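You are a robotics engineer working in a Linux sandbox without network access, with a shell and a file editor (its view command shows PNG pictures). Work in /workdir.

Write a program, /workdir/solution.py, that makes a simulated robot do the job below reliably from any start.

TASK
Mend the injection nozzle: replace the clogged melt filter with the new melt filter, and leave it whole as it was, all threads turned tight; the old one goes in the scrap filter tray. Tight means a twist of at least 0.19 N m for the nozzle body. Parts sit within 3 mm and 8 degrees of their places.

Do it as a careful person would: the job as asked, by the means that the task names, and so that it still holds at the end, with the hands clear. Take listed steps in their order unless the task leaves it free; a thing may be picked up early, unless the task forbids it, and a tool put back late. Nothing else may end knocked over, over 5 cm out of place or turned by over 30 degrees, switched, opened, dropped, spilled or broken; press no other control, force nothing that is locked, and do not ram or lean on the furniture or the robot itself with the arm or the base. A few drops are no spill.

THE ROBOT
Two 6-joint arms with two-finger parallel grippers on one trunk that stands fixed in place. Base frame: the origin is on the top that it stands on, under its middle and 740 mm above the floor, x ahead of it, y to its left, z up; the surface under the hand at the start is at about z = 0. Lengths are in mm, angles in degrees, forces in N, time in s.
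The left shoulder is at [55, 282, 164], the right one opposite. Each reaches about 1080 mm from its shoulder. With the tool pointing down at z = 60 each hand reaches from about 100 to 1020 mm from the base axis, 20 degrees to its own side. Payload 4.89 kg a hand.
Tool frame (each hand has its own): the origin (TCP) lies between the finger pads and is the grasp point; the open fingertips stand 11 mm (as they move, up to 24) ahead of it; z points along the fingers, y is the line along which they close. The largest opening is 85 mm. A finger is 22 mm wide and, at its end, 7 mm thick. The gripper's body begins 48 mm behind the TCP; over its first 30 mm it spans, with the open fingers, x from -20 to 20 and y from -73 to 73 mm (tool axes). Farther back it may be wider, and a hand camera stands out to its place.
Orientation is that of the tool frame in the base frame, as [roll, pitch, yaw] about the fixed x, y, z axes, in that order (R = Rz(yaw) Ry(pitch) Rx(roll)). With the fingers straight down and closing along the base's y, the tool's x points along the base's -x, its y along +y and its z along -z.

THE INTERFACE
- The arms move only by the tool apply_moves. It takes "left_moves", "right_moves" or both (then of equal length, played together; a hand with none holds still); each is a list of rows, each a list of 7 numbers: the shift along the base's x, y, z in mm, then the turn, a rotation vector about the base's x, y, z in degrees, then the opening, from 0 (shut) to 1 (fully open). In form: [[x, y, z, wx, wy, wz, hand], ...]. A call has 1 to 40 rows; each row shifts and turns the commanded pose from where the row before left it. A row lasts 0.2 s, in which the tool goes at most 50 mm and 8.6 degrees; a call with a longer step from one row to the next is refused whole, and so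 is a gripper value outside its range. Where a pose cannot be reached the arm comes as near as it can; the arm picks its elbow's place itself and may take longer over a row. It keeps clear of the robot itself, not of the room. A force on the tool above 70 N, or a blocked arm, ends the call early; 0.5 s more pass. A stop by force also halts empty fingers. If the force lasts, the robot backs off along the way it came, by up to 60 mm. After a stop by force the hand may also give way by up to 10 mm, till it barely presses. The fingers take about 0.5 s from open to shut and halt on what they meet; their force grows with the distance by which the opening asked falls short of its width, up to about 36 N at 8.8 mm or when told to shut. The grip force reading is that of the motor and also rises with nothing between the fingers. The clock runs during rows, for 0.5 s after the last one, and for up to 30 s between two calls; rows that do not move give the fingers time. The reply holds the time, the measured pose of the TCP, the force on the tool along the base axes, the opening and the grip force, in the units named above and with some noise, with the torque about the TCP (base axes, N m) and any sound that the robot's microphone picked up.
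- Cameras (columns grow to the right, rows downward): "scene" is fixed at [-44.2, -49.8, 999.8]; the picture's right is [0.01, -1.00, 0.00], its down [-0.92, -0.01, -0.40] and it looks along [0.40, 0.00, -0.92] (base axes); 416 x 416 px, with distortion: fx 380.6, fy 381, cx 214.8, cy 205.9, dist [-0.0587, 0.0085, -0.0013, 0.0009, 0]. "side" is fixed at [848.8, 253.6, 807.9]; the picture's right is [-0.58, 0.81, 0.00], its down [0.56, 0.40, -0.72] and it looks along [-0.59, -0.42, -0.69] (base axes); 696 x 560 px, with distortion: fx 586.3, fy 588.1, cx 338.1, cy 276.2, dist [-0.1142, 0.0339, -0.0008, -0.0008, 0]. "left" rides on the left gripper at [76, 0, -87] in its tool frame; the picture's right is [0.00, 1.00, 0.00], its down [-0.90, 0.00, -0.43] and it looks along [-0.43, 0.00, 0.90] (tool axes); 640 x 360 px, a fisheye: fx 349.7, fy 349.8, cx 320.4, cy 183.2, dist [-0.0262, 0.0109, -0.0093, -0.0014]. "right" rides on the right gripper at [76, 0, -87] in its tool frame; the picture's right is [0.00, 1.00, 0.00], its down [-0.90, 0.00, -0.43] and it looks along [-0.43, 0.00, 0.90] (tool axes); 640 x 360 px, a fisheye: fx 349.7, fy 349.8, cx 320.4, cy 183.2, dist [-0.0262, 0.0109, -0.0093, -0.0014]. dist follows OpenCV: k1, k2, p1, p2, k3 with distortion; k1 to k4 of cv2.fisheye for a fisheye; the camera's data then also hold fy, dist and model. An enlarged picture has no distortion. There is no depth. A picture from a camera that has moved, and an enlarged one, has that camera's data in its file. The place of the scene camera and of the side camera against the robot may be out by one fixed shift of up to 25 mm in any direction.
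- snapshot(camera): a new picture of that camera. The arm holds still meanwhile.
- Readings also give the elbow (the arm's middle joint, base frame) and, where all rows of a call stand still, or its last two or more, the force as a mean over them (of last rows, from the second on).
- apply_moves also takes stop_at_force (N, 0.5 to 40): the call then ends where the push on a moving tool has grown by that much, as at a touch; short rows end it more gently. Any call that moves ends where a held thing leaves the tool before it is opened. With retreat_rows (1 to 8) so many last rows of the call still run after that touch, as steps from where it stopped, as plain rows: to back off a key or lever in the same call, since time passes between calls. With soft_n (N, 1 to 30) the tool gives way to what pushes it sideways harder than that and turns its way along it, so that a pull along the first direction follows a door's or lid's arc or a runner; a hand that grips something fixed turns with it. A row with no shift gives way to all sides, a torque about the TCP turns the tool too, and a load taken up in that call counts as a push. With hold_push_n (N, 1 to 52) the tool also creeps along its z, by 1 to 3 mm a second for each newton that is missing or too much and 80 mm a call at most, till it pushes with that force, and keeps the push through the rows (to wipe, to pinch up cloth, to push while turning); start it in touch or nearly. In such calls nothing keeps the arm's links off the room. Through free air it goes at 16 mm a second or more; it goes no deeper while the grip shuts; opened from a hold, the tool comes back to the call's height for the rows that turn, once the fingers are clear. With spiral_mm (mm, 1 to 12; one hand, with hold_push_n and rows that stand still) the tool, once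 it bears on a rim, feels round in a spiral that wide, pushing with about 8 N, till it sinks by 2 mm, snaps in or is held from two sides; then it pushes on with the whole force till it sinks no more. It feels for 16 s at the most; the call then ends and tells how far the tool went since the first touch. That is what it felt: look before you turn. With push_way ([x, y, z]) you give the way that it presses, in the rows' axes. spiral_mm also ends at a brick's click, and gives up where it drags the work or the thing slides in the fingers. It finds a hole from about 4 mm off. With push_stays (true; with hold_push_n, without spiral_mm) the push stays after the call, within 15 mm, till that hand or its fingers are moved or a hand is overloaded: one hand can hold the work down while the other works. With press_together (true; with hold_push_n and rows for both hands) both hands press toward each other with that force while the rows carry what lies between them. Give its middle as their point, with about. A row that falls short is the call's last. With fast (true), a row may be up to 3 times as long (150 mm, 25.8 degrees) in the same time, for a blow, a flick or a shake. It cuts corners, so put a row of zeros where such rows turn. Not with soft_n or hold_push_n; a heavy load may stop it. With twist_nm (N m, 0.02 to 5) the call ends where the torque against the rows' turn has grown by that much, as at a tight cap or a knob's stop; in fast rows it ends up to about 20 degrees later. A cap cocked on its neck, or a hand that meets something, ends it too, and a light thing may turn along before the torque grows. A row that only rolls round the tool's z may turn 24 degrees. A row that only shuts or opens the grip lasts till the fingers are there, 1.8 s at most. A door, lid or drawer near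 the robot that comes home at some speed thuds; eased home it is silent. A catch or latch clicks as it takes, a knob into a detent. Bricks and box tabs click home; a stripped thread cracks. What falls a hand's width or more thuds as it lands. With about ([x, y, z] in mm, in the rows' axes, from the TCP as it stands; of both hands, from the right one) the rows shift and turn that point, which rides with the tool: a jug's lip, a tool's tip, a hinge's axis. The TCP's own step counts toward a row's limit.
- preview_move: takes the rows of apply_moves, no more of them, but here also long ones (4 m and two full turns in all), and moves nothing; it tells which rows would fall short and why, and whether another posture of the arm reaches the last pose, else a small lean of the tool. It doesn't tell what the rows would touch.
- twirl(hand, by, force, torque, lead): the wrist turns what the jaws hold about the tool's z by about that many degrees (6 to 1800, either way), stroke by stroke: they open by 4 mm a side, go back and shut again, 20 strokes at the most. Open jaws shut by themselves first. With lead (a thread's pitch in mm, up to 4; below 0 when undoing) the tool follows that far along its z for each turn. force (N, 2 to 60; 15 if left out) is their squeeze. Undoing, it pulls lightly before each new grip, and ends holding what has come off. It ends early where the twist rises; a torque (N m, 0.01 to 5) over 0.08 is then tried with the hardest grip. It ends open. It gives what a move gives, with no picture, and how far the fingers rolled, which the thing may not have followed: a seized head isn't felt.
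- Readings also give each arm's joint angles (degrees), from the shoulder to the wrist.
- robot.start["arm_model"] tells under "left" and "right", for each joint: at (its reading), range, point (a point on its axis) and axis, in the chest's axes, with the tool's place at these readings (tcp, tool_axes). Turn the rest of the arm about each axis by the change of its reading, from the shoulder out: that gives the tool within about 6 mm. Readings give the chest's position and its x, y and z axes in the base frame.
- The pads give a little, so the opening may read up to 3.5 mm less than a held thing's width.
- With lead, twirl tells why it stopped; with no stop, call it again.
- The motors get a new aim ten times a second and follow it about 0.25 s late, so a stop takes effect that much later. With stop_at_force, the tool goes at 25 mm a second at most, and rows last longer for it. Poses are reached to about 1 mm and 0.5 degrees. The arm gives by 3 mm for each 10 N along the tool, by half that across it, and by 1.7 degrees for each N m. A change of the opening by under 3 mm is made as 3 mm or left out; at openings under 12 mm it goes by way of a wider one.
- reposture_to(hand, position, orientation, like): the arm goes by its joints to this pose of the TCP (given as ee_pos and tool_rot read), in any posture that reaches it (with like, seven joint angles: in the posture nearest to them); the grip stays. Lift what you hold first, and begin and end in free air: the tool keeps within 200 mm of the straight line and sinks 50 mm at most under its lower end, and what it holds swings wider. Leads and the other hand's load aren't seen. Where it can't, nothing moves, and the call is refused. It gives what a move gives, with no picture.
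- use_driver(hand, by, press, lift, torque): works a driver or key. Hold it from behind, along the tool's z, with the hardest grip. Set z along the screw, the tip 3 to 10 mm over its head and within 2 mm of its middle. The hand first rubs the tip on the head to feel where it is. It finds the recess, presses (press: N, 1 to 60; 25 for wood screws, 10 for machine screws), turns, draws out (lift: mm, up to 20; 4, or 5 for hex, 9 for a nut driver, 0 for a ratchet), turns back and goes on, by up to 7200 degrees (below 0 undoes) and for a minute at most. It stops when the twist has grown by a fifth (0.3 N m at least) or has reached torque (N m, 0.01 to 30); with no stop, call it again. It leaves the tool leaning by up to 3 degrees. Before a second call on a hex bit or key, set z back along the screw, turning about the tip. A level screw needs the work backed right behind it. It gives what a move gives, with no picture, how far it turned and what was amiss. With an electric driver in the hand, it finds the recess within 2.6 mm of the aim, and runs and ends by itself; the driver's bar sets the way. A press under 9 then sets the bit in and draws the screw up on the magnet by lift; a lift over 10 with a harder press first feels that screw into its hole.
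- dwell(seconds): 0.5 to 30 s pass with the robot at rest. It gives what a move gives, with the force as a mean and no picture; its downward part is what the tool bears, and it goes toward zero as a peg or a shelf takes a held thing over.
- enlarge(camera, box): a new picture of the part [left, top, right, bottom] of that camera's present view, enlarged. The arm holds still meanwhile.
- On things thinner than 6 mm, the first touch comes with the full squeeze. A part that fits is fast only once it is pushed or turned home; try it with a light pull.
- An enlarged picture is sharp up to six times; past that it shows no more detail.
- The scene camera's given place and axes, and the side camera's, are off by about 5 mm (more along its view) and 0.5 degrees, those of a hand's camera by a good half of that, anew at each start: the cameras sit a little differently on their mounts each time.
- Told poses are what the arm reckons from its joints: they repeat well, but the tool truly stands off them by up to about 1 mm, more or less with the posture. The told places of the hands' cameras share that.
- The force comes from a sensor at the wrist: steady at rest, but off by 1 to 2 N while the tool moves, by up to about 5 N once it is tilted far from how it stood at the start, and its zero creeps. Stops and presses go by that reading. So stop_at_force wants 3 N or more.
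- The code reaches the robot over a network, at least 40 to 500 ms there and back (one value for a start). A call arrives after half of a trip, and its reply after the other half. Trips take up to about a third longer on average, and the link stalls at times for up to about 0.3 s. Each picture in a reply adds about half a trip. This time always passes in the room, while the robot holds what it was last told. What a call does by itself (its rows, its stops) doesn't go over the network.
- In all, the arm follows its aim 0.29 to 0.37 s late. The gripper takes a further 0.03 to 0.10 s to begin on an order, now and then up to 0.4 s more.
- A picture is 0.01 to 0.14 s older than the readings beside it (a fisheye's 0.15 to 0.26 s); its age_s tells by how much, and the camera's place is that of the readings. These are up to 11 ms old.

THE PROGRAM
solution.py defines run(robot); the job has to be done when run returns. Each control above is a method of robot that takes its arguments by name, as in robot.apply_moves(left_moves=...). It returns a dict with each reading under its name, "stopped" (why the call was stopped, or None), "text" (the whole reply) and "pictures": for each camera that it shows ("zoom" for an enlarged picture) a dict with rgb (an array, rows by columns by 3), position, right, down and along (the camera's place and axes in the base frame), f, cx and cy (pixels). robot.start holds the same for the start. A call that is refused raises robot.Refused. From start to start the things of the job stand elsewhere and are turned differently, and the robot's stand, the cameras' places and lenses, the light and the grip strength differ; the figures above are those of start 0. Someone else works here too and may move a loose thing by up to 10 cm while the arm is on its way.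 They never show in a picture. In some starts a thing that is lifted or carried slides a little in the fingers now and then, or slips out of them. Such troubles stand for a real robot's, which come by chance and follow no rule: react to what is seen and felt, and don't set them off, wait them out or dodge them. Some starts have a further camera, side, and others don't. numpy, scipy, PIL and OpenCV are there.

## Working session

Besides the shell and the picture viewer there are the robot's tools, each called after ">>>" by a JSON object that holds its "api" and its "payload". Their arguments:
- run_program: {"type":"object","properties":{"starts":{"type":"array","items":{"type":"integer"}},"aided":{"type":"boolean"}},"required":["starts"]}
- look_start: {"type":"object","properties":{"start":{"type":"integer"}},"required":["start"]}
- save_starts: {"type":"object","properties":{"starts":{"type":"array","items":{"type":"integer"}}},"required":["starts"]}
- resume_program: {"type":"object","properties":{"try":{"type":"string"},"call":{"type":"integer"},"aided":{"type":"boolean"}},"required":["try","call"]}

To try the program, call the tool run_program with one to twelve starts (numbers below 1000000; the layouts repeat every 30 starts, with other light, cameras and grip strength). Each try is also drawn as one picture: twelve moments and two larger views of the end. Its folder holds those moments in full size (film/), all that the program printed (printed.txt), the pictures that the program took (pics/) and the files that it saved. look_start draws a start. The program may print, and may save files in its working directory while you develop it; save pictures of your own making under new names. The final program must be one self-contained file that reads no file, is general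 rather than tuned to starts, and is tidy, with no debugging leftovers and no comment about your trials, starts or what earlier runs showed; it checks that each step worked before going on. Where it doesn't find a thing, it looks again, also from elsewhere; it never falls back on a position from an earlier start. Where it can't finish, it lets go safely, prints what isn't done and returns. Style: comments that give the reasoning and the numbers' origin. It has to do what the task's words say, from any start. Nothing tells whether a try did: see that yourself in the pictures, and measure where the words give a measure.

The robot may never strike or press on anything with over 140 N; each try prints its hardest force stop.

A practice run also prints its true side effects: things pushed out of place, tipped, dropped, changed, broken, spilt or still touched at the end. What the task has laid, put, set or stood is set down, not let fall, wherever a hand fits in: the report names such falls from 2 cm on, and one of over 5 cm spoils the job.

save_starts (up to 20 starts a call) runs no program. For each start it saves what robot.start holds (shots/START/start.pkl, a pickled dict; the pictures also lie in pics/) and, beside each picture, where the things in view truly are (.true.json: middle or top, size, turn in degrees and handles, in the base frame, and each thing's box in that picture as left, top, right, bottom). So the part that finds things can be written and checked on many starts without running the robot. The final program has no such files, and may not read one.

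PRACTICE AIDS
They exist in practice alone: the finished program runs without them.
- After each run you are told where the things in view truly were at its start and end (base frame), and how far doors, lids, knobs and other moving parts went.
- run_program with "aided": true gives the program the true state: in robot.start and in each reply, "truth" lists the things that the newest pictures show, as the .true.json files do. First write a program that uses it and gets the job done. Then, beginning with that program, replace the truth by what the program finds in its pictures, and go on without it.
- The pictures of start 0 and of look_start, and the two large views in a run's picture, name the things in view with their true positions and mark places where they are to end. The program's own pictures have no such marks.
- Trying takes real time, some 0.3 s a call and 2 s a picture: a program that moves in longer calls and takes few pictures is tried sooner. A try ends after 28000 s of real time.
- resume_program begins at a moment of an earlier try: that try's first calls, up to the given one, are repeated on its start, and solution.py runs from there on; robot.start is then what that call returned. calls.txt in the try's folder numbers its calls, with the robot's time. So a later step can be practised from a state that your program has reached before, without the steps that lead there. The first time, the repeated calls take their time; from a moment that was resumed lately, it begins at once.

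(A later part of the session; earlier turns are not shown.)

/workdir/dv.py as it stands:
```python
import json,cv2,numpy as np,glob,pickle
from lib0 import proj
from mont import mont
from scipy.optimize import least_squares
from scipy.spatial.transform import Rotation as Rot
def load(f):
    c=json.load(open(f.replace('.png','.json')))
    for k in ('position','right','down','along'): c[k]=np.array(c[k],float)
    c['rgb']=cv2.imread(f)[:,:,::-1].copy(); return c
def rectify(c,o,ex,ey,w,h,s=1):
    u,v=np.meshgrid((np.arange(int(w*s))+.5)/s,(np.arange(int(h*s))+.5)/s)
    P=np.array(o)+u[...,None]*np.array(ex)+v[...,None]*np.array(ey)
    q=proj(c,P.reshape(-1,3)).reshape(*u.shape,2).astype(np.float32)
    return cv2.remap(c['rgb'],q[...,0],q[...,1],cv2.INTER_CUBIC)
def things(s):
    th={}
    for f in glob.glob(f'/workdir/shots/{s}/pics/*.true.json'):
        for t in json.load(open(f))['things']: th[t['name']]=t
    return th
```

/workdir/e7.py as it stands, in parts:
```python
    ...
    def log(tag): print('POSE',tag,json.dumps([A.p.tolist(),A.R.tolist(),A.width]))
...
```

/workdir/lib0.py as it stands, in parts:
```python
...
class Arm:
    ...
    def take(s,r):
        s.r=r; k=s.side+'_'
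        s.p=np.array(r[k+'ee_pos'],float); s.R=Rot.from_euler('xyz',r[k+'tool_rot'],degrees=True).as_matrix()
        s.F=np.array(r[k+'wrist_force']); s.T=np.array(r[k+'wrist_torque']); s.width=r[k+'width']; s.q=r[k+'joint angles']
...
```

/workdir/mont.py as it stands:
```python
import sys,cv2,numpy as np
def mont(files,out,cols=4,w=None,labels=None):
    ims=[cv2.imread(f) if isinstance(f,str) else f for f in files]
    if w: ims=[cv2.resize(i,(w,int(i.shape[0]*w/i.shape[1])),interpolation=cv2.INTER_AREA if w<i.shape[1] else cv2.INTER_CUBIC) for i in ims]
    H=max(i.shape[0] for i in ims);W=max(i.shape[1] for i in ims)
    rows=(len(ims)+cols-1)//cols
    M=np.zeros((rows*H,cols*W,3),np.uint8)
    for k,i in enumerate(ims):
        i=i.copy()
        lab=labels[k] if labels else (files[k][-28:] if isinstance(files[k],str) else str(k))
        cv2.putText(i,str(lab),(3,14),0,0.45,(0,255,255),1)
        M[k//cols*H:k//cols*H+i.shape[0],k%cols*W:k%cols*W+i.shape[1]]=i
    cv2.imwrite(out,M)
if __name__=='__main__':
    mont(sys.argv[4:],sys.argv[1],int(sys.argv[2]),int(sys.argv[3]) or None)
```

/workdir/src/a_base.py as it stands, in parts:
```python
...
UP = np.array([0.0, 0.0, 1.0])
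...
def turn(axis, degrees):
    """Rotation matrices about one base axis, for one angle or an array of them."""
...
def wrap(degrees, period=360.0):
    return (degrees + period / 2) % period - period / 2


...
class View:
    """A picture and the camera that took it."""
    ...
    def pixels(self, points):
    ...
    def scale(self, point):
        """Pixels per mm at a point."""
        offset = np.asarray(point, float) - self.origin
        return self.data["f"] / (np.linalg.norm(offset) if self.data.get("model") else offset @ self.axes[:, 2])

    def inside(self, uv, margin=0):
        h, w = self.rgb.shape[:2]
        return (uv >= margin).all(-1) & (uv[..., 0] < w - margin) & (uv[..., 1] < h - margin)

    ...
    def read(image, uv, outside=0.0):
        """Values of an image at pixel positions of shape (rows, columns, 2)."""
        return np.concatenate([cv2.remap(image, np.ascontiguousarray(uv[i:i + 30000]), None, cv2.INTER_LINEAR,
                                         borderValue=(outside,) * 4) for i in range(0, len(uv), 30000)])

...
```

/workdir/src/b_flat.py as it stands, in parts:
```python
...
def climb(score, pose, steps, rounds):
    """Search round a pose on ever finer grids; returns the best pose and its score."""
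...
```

View /workdir/v/m.png

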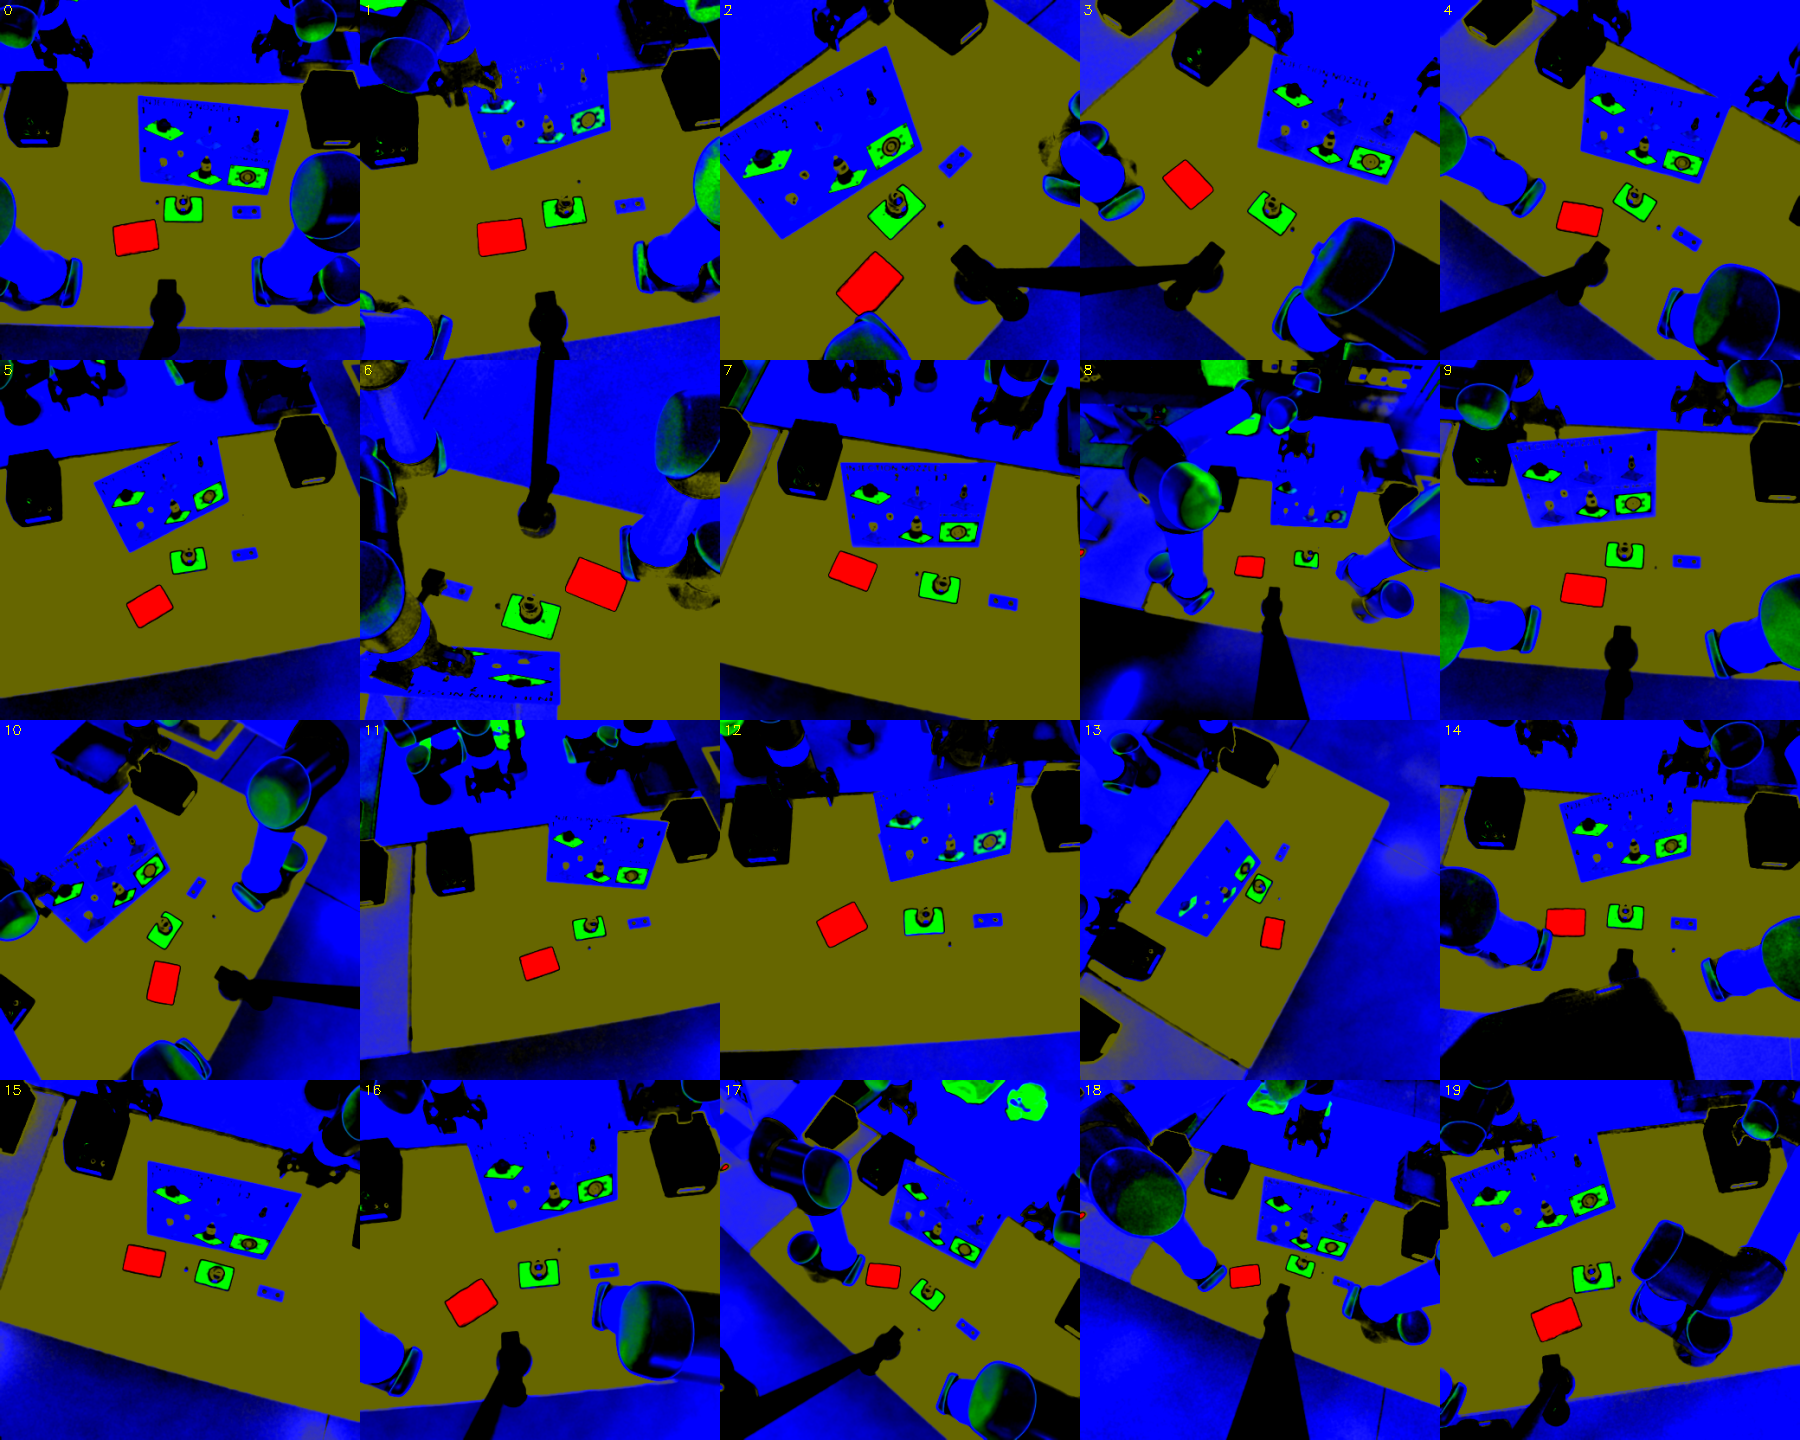

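```bash
cd /workdir && ls runs/010_start0 runs/010_start0/pics | head -30; cat runs/010_start0/pics/020_zoom.json; echo; tail -5 runs/010_start0/calls.txt | cut -c1-200; cat > t2.py <<'E'
exec(open('src/a_base.py').read()+open('src/b_flat.py').read())
from dv import load,mont
X=np.load('v/cal0.npy'); print(X)
def ring(v,im,c,r,z,k,col=(0,255,0)):
    a=np.linspace(0,2*np.pi,40); P=np.stack([c[0]+r*np.cos(a),c[1]+r*np.sin(a),a*0+z],1)
    for u in v.pixels(P): cv2.circle(im,(int((u[0]+.5)*k),int((u[1]+.5)*k)),1,col,-1)
ims=[]
for n in (41,50):
    v=View(load(f'runs/010_start0/pics/{n:03d}_zoom.png'),X[:6]); k=2
    im=cv2.resize((255*(v.rgb[:,:,::-1]/255.)**.6).astype(np.uint8),None,fx=k,fy=k,interpolation=cv2.INTER_CUBIC)
    for r,z in ((1,130),(3.3,130),(6.5,122),(17.4,108),(21.5,94),(18.5,94),(21.5,62),(28,40)): ring(v,im,X[6:8],r,z,k)
    ims.append(im[300:1280,200:1100])
mont(ims,'v/m.png',2)
E
python3 t2.py
```

```text
runs/010_start0:
calls.txt
film
film.png
pics
printed.txt
solution.py

runs/010_start0/pics:
000_left.json
000_left.png
000_right.json
000_right.png
000_scene.json
000_scene.png
000_side.json
000_side.png
006_zoom.json
006_zoom.png
008_zoom.json
008_zoom.png
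012_zoom.json
012_zoom.png
014_zoom.json
014_zoom.png
019_right.json
019_right.png
020_zoom.json
020_zoom.png
025_right.json
{"position": [223.9, -41.0, 416.4], "right": [-0.0013, 1.0, 0.0019], "down": [0.9018, 0.0003, 0.4321], "along": [0.4321, 0.0022, -0.9018], "f": 1552.0, "cx": 321.9, "cy": 752.2, "age_s": 0.182}
37 59.2 s enlarge
38 60.5 s apply_moves
39 62.9 s apply_moves
40 63.2 s snapshot
41 63.7 s enlarge
[  1.71   0.7   -8.02   0.09   0.26  -0.04 300.54 -40.54  31.94  51.96  12.82]
```

View /workdir/v/m.png

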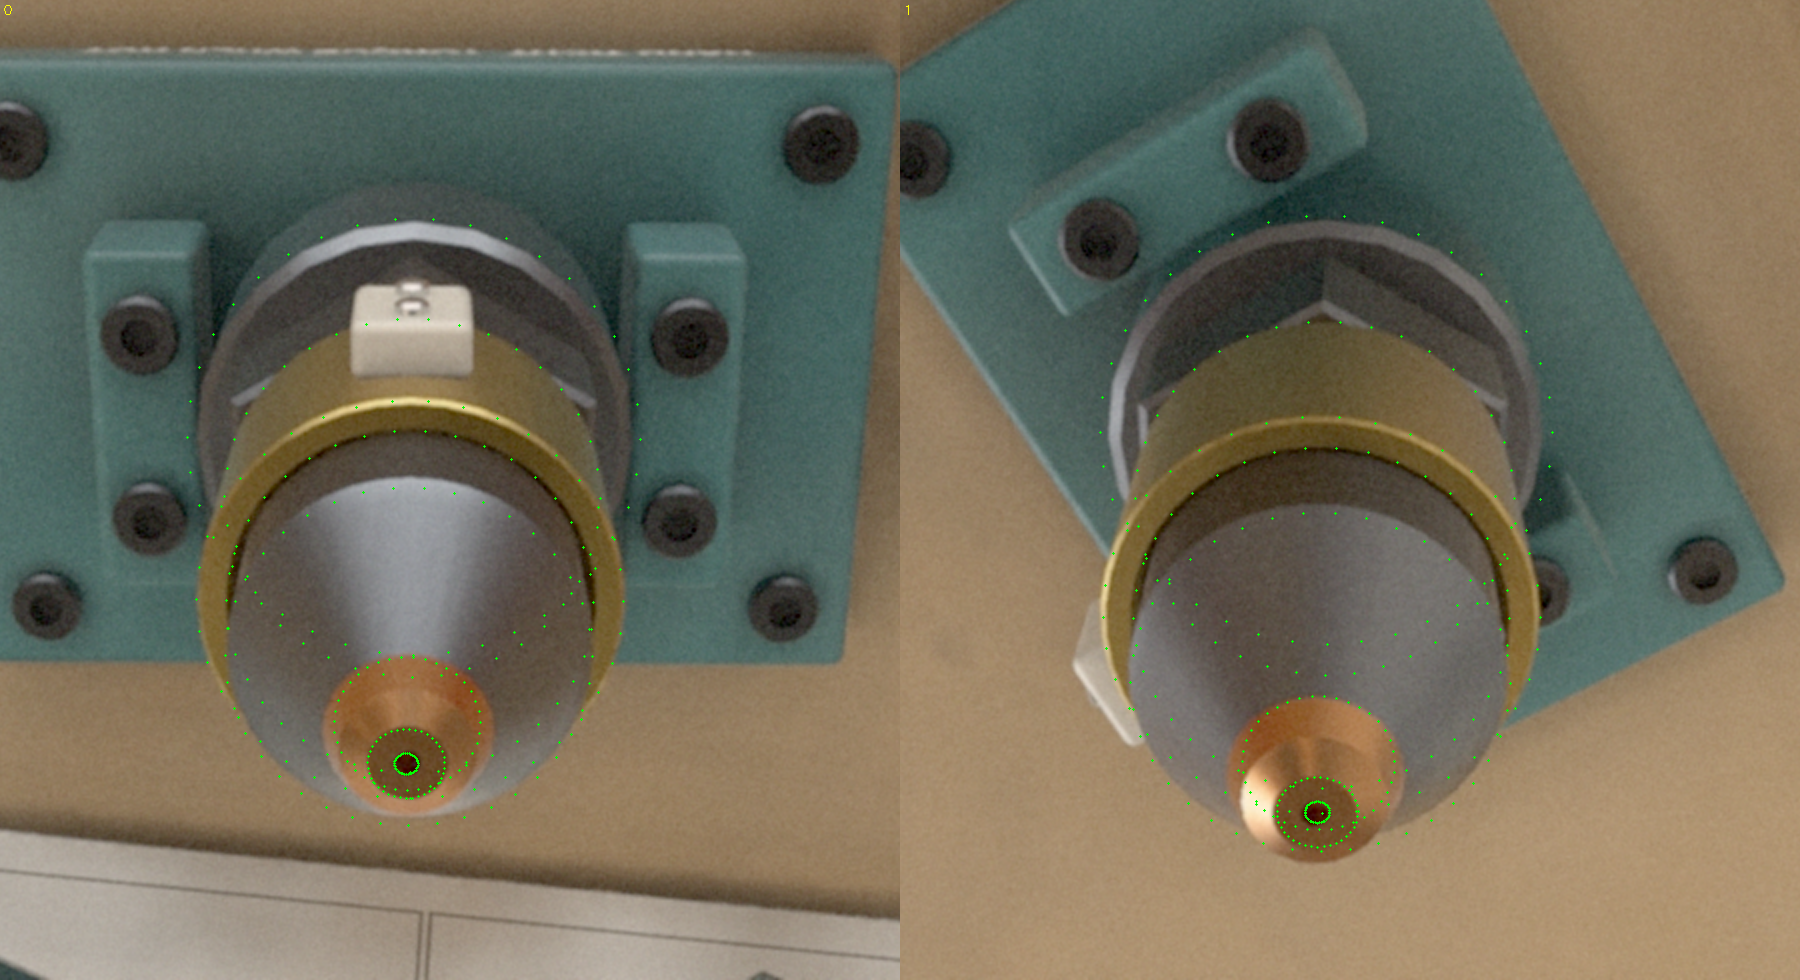

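```bash
cd /workdir && python3 - <<'E'
s=open('src/a_base.py').read()
s+='''
    def edges(self, blur):
        """Edge map as (cos, sin) of twice the gradient's angle, scaled from 0 (flat) to 1 (a stark edge)."""
        blur = round(max(0.7, blur), 1)
        if blur not in self.maps:
            image = np.log(cv2.GaussianBlur(self.rgb.astype(np.float32), (0, 0), blur) + 12)
            gx, gy = (cv2.Sobel(image, cv2.CV_32F, *order) * (blur / 8) for order in ((1, 0), (0, 1)))
            xx, yy, xy = (gx * gx).sum(2), (gy * gy).sum(2), (gx * gy).sum(2)
            strength = np.sqrt(xx + yy) + 1e-6
            gain = 1 / (strength * (strength + 0.08))  # a step of about 12 % in brightness counts half
            self.maps[blur] = np.dstack([(xx - yy) * gain, 2 * xy * gain]).astype(np.float32)
        return self.maps[blur]
'''
open('src/a_base.py','w').write(s)
E
cat > src/c_round.py <<'E'


# Round parts are known by their outlines, since polished metal takes on the colours around it.

class Outline:
    """The edges that a turned part shows.

    rings: (radius, height over the foot, facing), facing +1 or -1 for a rim that is seen whole from
    above or from below, and 0 for one of which only the near half shows. walls: (radius, from, to).
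    """

    def __init__(self, rings, walls=(), count=20):
        angles = (np.arange(count) + 0.5) * 2 * np.pi / count
        rows = [(r, h, a, facing, 0) for r, h, facing in rings for a in angles]
        rows += [(r, h, side, 0, 1) for r, low, high in walls for side in (-1, 1)
                 for h in np.linspace(low, high, count // 4)]
        self.radius, self.height, self.angle, self.facing, wall = np.array(rows, np.float32).T
        self.wall = wall > 0

    def score(self, view, feet, axes, blur):
        """Mean agreement (-1 to 1) of the picture's edges with the part, for each foot and axis."""
        feet, axes = (np.array(a, np.float32) for a in np.broadcast_arrays(feet, axes))
        edges = view.edges(blur * view.scale(feet.mean(0) + axes.mean(0) * self.height.max()))
        return np.concatenate([self.agreement(view, edges, feet[i:i + 4000], axes[i:i + 4000])
                               for i in range(0, len(feet), 4000)])

    def agreement(self, view, edges, feet, axes):
        sight = view.origin.astype(np.float32) - feet
        above = (sight * axes).sum(1, keepdims=True)
        near = sight - above * axes
        away = np.linalg.norm(near, axis=1, keepdims=True) + 1e-6
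        near /= away
        side = np.cross(axes, near)
        angle = np.where(self.wall, self.angle * np.arccos(np.minimum(self.radius / away, 1)), self.angle)
        cos, sin = np.cos(angle)[..., None], np.sin(angle)[..., None]
        axes, near, side = axes[:, None], near[:, None], side[:, None]
        points = feet[:, None] + self.height[:, None] * axes + self.radius[:, None] * (cos * near + sin * side)
        uv = view.pixels(points)
        du, dv = (view.pixels(points + 0.3 * np.where(self.wall[:, None], axes, cos * side - sin * near)) - uv).T
        found = view.read(edges, uv).T
        agreement = (found[0] * (dv * dv - du * du) - found[1] * 2 * du * dv) / (du * du + dv * dv + 1e-9)
        seen = np.where(self.wall, away > 1.5 * self.radius,
                        (cos[..., 0] * away > self.radius) | (self.facing * (above - self.height) > 0))
        # What lies outside the picture is left out, but can make up only a third of the whole.
        shown = seen & view.inside(uv, 2)
        return (agreement.T * shown).sum(1) / np.maximum(shown.sum(1), 0.67 * seen.sum(1) + 1)
E
cat > t3.py <<'E'
exec(open('src/a_base.py').read()+open('src/b_flat.py').read()+open('src/c_round.py').read())
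from dv import load,mont
X=np.load('v/cal0.npy')
V=[View(load(f'runs/010_start0/pics/{n:03d}_zoom.png'),X[:6]) for n in (20,26,31,36,41,46,50)]
def fit(V,c,r,z,f):
    def sc(P): return np.array([np.mean([Outline([(p[0],p[1],f)],count=60).score(v,np.array([[c[0],c[1],0]]),UP,0.2)[0] for v in V]) for p in P])
    p,s=climb(sc,np.array([r,z]),(0.3,0.8),3); print((r,z),'->',p.round(2),round(s,2))
for r,z,f in ((1,130,1),(3.3,130,1),(7.3,123,1),(7,127,1),(17.4,106,1),(21.5,94,0),(18.5,94,0),(21.5,62,0),(27,39,0)): fit(V,X[6:8],r,z,f)
V=[View(load(f'runs/006_start0/pics/{n:03d}_zoom.png'),X[:6]) for n in (87,90)]
F=Outline([(8,46,1),(9,45,0),(9,0,0)],[(9,5,42)])
for v in V:
    print(climb(lambda P:F.score(v,np.c_[P,0*P[:,0]],UP,.3),np.array([313,41.]),(1,1),4))
for r,z,f in ((8,46,1),(9,45,1),(9,0,0),(9,39,0),(9,4,0)): fit(V,(313.4,40.5),r,z,f)
V=[View(load(f'runs/006_start0/pics/{n:03d}_zoom.png'),X[:6]) for n in (83,)]
for r,z,f in ((9.7,58,1),(12,58,1),(13.5,56,0),(13.5,40,0)): fit(V,X[6:8],r,z,f)
E
python3 t3.py
```

```text
(1, 130) -> [  1.08 130.  ] 0.68
(3.3, 130) -> [  3.38 130.  ] 0.65
(7.3, 123) -> [  7.52 124.  ] 0.53
(7, 127) -> [  7.52 124.2 ] 0.53
(17.4, 106) -> [ 17.62 105.8 ] 0.59
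(21.5, 94) -> [21.12 94.6 ] 0.75
(18.5, 94) -> [18.65 93.8 ] 0.71
(21.5, 62) -> [21.58 62.6 ] 0.51
(27, 39) -> [27.  37.8] 0.66
(array([313.5 ,  40.88]), 0.5875635528564453)
(array([313.5 ,  40.88]), 0.5570392990112305)
(8, 46) -> [ 7.92 46.6 ] 0.65
(9, 45) -> [ 9.07 45.2 ] 0.66
(9, 0) -> [9.  1.6] 0.55
(9, 39) -> [ 8.78 41.2 ] 0.3
(9, 4) -> [9.  1.6] 0.55
(9.7, 58) -> [ 9.25 58.  ] 0.86
(12, 58) -> [12.38 57.2 ] 0.52
(13.5, 56) -> [12.45 57.6 ] 0.72
(13.5, 40) -> [13.42 41.4 ] 0.79
```

```bash
cd /workdir && cat > src/d_arm.py <<'E'


# A pose of a hand is (x, y, z, yaw, tilt). At yaw 0 the fingers point down and close along y, with the
# camera toward -x. The tilt is about the closing line, so the pads stay upright on a standing part.

def tool_axes(poses):
    poses = np.asarray(poses, float)
    return turn("z", poses[..., 3]) @ turn("y", poses[..., 4]) @ np.diag([-1.0, 1.0, -1.0])


def at_height(pose, z):
    return np.array([pose[0], pose[1], z, pose[3], pose[4]])


def gripper_balls(opening):
    """Balls (x, y, z, radius) in the tool frame that enclose the gripper and its camera."""
    tip = 24 - 13 * (opening / 85) ** 2.5  # the fingers swing on an arc: 24 mm ahead shut, 11 mm open
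    finger = [(x, opening / 2 + 3.5, tip - back, 5) for x in (-6, 6) for back in (5, 15, 27)]
    finger += [(0, opening / 2 + 10, tip - 44, 15), (0, 44 + 0.11 * opening, -56, 20), (0, 22, -74, 25)]
    rest = [(0, 0, -112, 44), (0, 0, -150, 42), (0, 0, -195, 42), (83, 0, -98, 24), (55, 0, -122, 15),
            (-42, 0, -105, 26)]
    return np.array(finger + [(x, -y, z, r) for x, y, z, r in finger] + rest, float)


class Solid:
    """A box whose upright edges are rounded by a radius; with no length and width it is a cylinder."""

    def __init__(self, centre, half, radius=0.0, axes=np.eye(3)):
        self.centre, self.half, self.radius, self.axes = np.array(centre, float), np.array(half, float), radius, axes

    def distance(self, points):
        q = np.abs((points - self.centre) @ self.axes) - self.half
        level = np.linalg.norm(np.maximum(q[..., :2], 0), axis=-1) + np.minimum(q[..., :2].max(-1), 0) - self.radius
        return np.hypot(np.maximum(level, 0), np.maximum(q[..., 2], 0)) + np.minimum(np.maximum(level, q[..., 2]), 0)


def post(xy, radius, height):
    return Solid((xy[0], xy[1], height / 2), (0, 0, height / 2), radius)


def block(place, half_u, half_v, height):
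    return Solid((place[0], place[1], height / 2), (half_u, half_v, height / 2), axes=turn("z", place[2]))


def placed(points, place):
    """Points of a thing in the base frame, for its place (x, y, yaw)."""
    return np.asarray(points, float) @ turn("z", place[2]).T + (place[0], place[1], 0)


class Hand:
    """One arm with its gripper and camera. Link lengths are those of robot.start["arm_model"]."""

    def __init__(self, robot, side):
        self.robot, self.side = robot, side
        self.sign = 1 if side == "right" else -1
        self.shoulder = np.array([60.0, -420.0 * self.sign, 164.0])
        self.note(robot.start)
        self.opening = min(self.width, 85.0)
        self.lens = robot.start["pictures"][side]
        self.lens_frame = self.axes, self.pose[:3]
        self.trim = np.zeros(6)
        self.plate = None  # where this hand finds the fixture; the two arms differ by up to a millimetre
        self.load = None

    def note(self, reply):
        position = np.array(reply[self.side + "_ee_pos"], float)
        self.axes = Rotation.from_euler("xyz", reply[self.side + "_tool_rot"], degrees=True).as_matrix()
        yaw = math.degrees(math.atan2(-self.axes[0, 1], self.axes[1, 1]))
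        along = turn("z", -yaw) @ self.axes[:, 2]
        self.pose = self.unwound([*position, yaw, math.degrees(math.atan2(-along[0], -along[2]))])
        self.force = np.array(reply[self.side + "_wrist_force"], float)
        self.torque = np.array(reply[self.side + "_wrist_torque"], float)
        self.width = reply[self.side + "_width"]

    def heading(self, points):
        """Direction of the arm's plane for a wrist over these points: the wrist sits 134 mm inward of it."""
        d = np.asarray(points, float)[..., :2] - self.shoulder[:2]
        aside = np.arcsin(np.minimum(134 / np.linalg.norm(d, axis=-1), 1))
        return np.degrees(np.arctan2(d[..., 1], d[..., 0]) - self.sign * aside)

    def unwound(self, poses):
        """The same poses with the yaw that the last joint, good for less than a full turn, would take."""
        poses = np.array(poses, float)
        heading = self.heading(poses[..., :3] - 242 * tool_axes(poses)[..., 2])
        poses[..., 3] = heading + wrap(poses[..., 3] - heading)
        return poses

    def body(self, poses, opening):
        """Balls (centres, radii) round the arm at each pose, and the slack to its own limits in mm or degrees."""
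        axes = tool_axes(poses)
        wrist = poses[:, :3] - 242 * axes[..., 2]
        heading = self.heading(wrist)
        ahead, left = (turn("z", heading)[..., i] for i in (0, 1))
        inward = self.sign * left
        link = np.cross(axes[..., 2], left)
        link /= np.linalg.norm(link, axis=1, keepdims=True)
        knuckle = wrist - 100 * link
        fore_end = knuckle - 127 * inward
        out, up = ((fore_end - self.shoulder) * ahead).sum(1), fore_end[:, 2] - self.shoulder[2]
        reach = np.hypot(out, up)
        rise = np.arctan2(up, out) + np.arccos(np.clip((425 ** 2 + reach ** 2 - 392 ** 2) / (850 * reach), -1, 1))
        elbow = self.shoulder + 425 * (np.cos(rise)[:, None] * ahead + np.sin(rise)[:, None] * UP)
        roll = np.degrees(np.arctan2((axes[..., 1] * link).sum(1), (axes[..., 0] * link).sum(1))) + 180
        roll = poses[:, 3] - heading + wrap(-roll - poses[:, 3] + heading)
        root = self.shoulder + 138 * inward
        chains = [(self.shoulder + 0 * inward, root, 3, 62), (root, elbow + 138 * inward, 8, 54),
                  (elbow + 138 * inward, elbow, 3, 60), (elbow + 7 * inward, fore_end, 14, 40),
                  (fore_end, knuckle, 4, 44), (knuckle, wrist, 3, 44)]
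        gripper = gripper_balls(opening)
        centres = np.concatenate([np.linspace(a, b, n, axis=1) for a, b, n, _ in chains]
                                 + [poses[:, None, :3] + gripper[:, :3] @ axes.transpose(0, 2, 1)], 1)
        radii = np.concatenate([np.full(n, r) for _, _, n, r in chains] + [gripper[:, 3]])
        # The gripper against the arm's own shoulder and upper arm, the first 11 balls.
        own = ball_gap(centres[:, -len(gripper):], gripper[:, 3], centres[:, :11], radii[:11])
        # The links reach 817 mm, fold to 120 mm, and the last joint turns 175 degrees either way.
        return centres, radii, np.min([815 - reach, reach - 125, 172 - np.abs(roll), own], 0)

    def rests(self):
        """Poses in which this arm waits high up, ahead of its shoulder or swung out to its own side."""
        return [np.array([*(self.shoulder + turn("z", h) @ (470, 134 * self.sign, 0))[:2], 440, h, 0])
                for h in (0, -45 * self.sign, -90 * self.sign)]

    def send(self, steps, still=0, **options):
        """Play rows of (shift, turn) at the present opening; returns why they were stopped, or None."""
        rows = [[*map(float, step), self.opening / 85] for step in list(steps) + [np.zeros(6)] * still]
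        for start in range(0, len(rows), 40):
            reply = self.robot.apply_moves(**{self.side + "_moves": rows[start:start + 40]}, **options)
            self.note(reply)
            if reply["stopped"]:
                return reply["stopped"]
        return None

    def follow(self, path, still=2, **options):
        """Go through poses that lie one row apart, starting from where the hand is measured to be."""
        places = np.vstack([self.pose[:3], path[:, :3]])
        axes = np.concatenate([self.axes[None], tool_axes(path)])
        turns = Rotation.from_matrix(axes[1:] @ axes[:-1].transpose(0, 2, 1)).as_rotvec(degrees=True)
        return self.send(np.hstack([np.diff(places, axis=0), turns]), still, **options)

    def line(self, goal, step=40.0, **options):
        return self.follow(sampled([self.pose, goal], step)[1:], **options)

    def settle(self, goal):
        """Take out what is left of an error; the joints do not follow steps under about 0.4 mm."""
        for _ in range(2):
            if np.abs(self.pose - goal).max() > 0.4:
                self.line(goal, still=3)

    def jaws(self, opening):
        self.opening = min(opening, 85.0)
        self.send([], still=3)

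    def glance(self):
        return View(self.robot.snapshot(camera=self.side)["pictures"][self.side], self.trim)

    def close_up(self, points, margin):
        """An enlarged picture of some points with a margin in mm round them."""
        axes, position = self.lens_frame
        moved = self.axes @ axes.T
        camera = {**self.lens, **{k: moved @ self.lens[k] for k in ("right", "down", "along")},
                  "position": self.pose[:3] + moved @ (self.lens["position"] - position)}
        view = View(camera, self.trim)
        uv = view.pixels(points)
        height, width = view.rgb.shape[:2]
        half = np.clip(np.ptp(uv, axis=0).max() / 2 + margin * view.scale(np.mean(points, 0)), 40, height / 2)
        u, v = np.clip((uv.min(0) + uv.max(0)) / 2, half, (width - half, height - half))
        box = [int(u - half), int(v - half), int(u + half), int(v + half)]
        return View(self.robot.enlarge(camera=self.side, box=box)["pictures"]["zoom"], self.trim)


def ball_gap(centres, radii, other_centres, other_radii):
    """Least gap between two sets of balls, for each pose."""
    squares = ((centres ** 2).sum(-1)[..., None] + (other_centres ** 2).sum(-1)[..., None, :]
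               - 2 * centres @ other_centres.swapaxes(-1, -2))
    return (np.sqrt(np.maximum(squares, 0)) - radii[:, None] - other_radii).min((-1, -2))


def sampled(corners, step):
    """Poses along straight lines, at most step mm and 7.5 degrees apart (a row may turn 8.6)."""
    path = [np.array(corners[:1], float)]
    for a, b in zip(corners, corners[1:]):
        rows = max(np.linalg.norm((b - a)[:3]) / step, np.linalg.norm((b - a)[3:]) / 7.5)
        path.append(np.linspace(a, b, max(1, math.ceil(rows)) + 1)[1:])
    return np.vstack(path)
E
cat > t4.py <<'E'
exec(''.join(open(f'src/{f}.py').read() for f in ('a_base','b_flat','c_round','d_arm')))
import pickle
class R: pass
np.set_printoptions(precision=1,suppress=True)
for s in (0,8,19,25):
    r=R(); r.start=pickle.load(open(f'shots/{s}/start.pkl','rb'))
    for side in ('left','right'):
        h=Hand(r,side); c,rad,sl=h.body(h.pose[None],85)
        print(h.pose,c[0,14],r.start[side+'_elbow'],sl,r.start[side+'_joint angles'],h.heading(h.pose))
print(r.start['arm_model']['left']); print({k:type(v) for k,v in h.lens.items()})
for y in (-170,-100,100,170,200): print(h.body(np.array([[619,-292,300,y,0.],[619,-292,300,y,20.]]),85)[2])
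E
python3 t4.py
```

```text
[594.  266.3 332.4   0.   -0.1] [106.8 411.3 586.4] [107.0, 410.8, 586.0] [169.9] [2.1, 6.3, 0.0, 85.4, 91.9, 90.0, 2.1] -2.1030846979906026
[ 619.3 -292.   323.6   -0.    -0. ] [ 126.4 -413.7  583.8] [127.0, -413.9, 584.0] [171.4] [-0.6, 9.0, 0.0, 83.6, 92.7, 90.0, -0.6] -0.6154198998944796
[560.5 -19.  317.   -0.   -0. ] [195.7 334.7 557.7] [196.1, 335.0, 557.9] [136.1] [29.6, 22.1, 0.0, 67.7, 89.8, 90.0, 29.6] -29.643087373508713
[ 466.  -583.1  399.2   -0.1   -0.1] [   9.5 -368.8  582.9] [9.0, -368.9, 583.1] [132.3] [-39.6, -9.7, 0.0, 91.3, 81.7, 90.1, -39.6] -39.72054131144496
[561.2   3.2 359.5  -0.   -0. ] [187.4 344.6 562.4] [187.0, 344.9, 563.0] [121.6] [27.9, 20.3, 0.0, 64.0, 84.3, 90.0, 27.9] -27.884470905880743
[ 519.1 -615.2  330.8    0.    -0. ] [  55.7 -407.6  588.9] [56.0, -408.1, 588.8] [133.4] [-38.6, -1.5, 0.0, 93.8, 92.3, 89.9, -38.6] -38.61546060385717
[561.3   1.2 318.9   0.   -0. ] [186.7 344.6 562.6] [186.9, 343.9, 563.0] [144.] [28.1, 20.3, 0.0, 69.9, 90.2, 90.0, 28.1] -28.038750142271248
[ 444.3 -526.3  363.2   -0.    -0. ] [ -30.2 -348.1  573.1] [-29.9, -348.1, 572.9] [136.9] [-35.1, -15.7, 0.0, 101.0, 85.3, 90.0, -35.2] -35.09920612026219
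{'at': [28.06, 20.3, 0.0, 69.91, 90.16, 90.04, 28.08], 'range': [[-170.0, 170.0], [-95.0, 112.0], [0.0, 0.0], [2.0, 164.0], [-66.0, 273.0], [-170.0, 170.0], [-175.0, 175.0]], 'point': [[60.0, 420.0, 0.0], [-4.9, 298.2, 0.0], [-4.9, 298.2, 0.0], [186.8, 344.5, 398.6], [532.8, 160.1, 397.2], [473.0, 48.0, 397.2], [561.2, 1.1, 297.2]], 'axis': [[0.0, 0.0, -1.0], [0.4703, 0.8825, 0.0], [0.0, 0.0, 0.0], [0.4703, 0.8825, 0.0], [-0.4703, -0.8825, 0.0], [0.8825, -0.4703, -0.0008], [0.0004, -0.001, 1.0]], 'slides': [False, False, False, False, False, False, False], 'tcp': [561.2, 1.2, 155.1], 'tool_axes': [[-1.0, -0.0005, 0.0004], [-0.0005, 1.0, 0.001], [-0.0004, 0.001, -1.0]]}
{'position': <class 'numpy.ndarray'>, 'right': <class 'numpy.ndarray'>, 'down': <class 'numpy.ndarray'>, 'along': <class 'numpy.ndarray'>, 'f': <class 'float'>, 'cx': <class 'float'>, 'cy': <class 'float'>, 'fy': <class 'float'>, 'dist': <class 'numpy.ndarray'>, 'model': <class 'str'>, 'age_s': <class 'float'>, 'rgb': <class 'numpy.ndarray'>}
[-18.6 -19.7]
[-88.6 -97.3]
[-87.4 -95.6]
[-17.4 -18.4]
[12.6 14.8]
```

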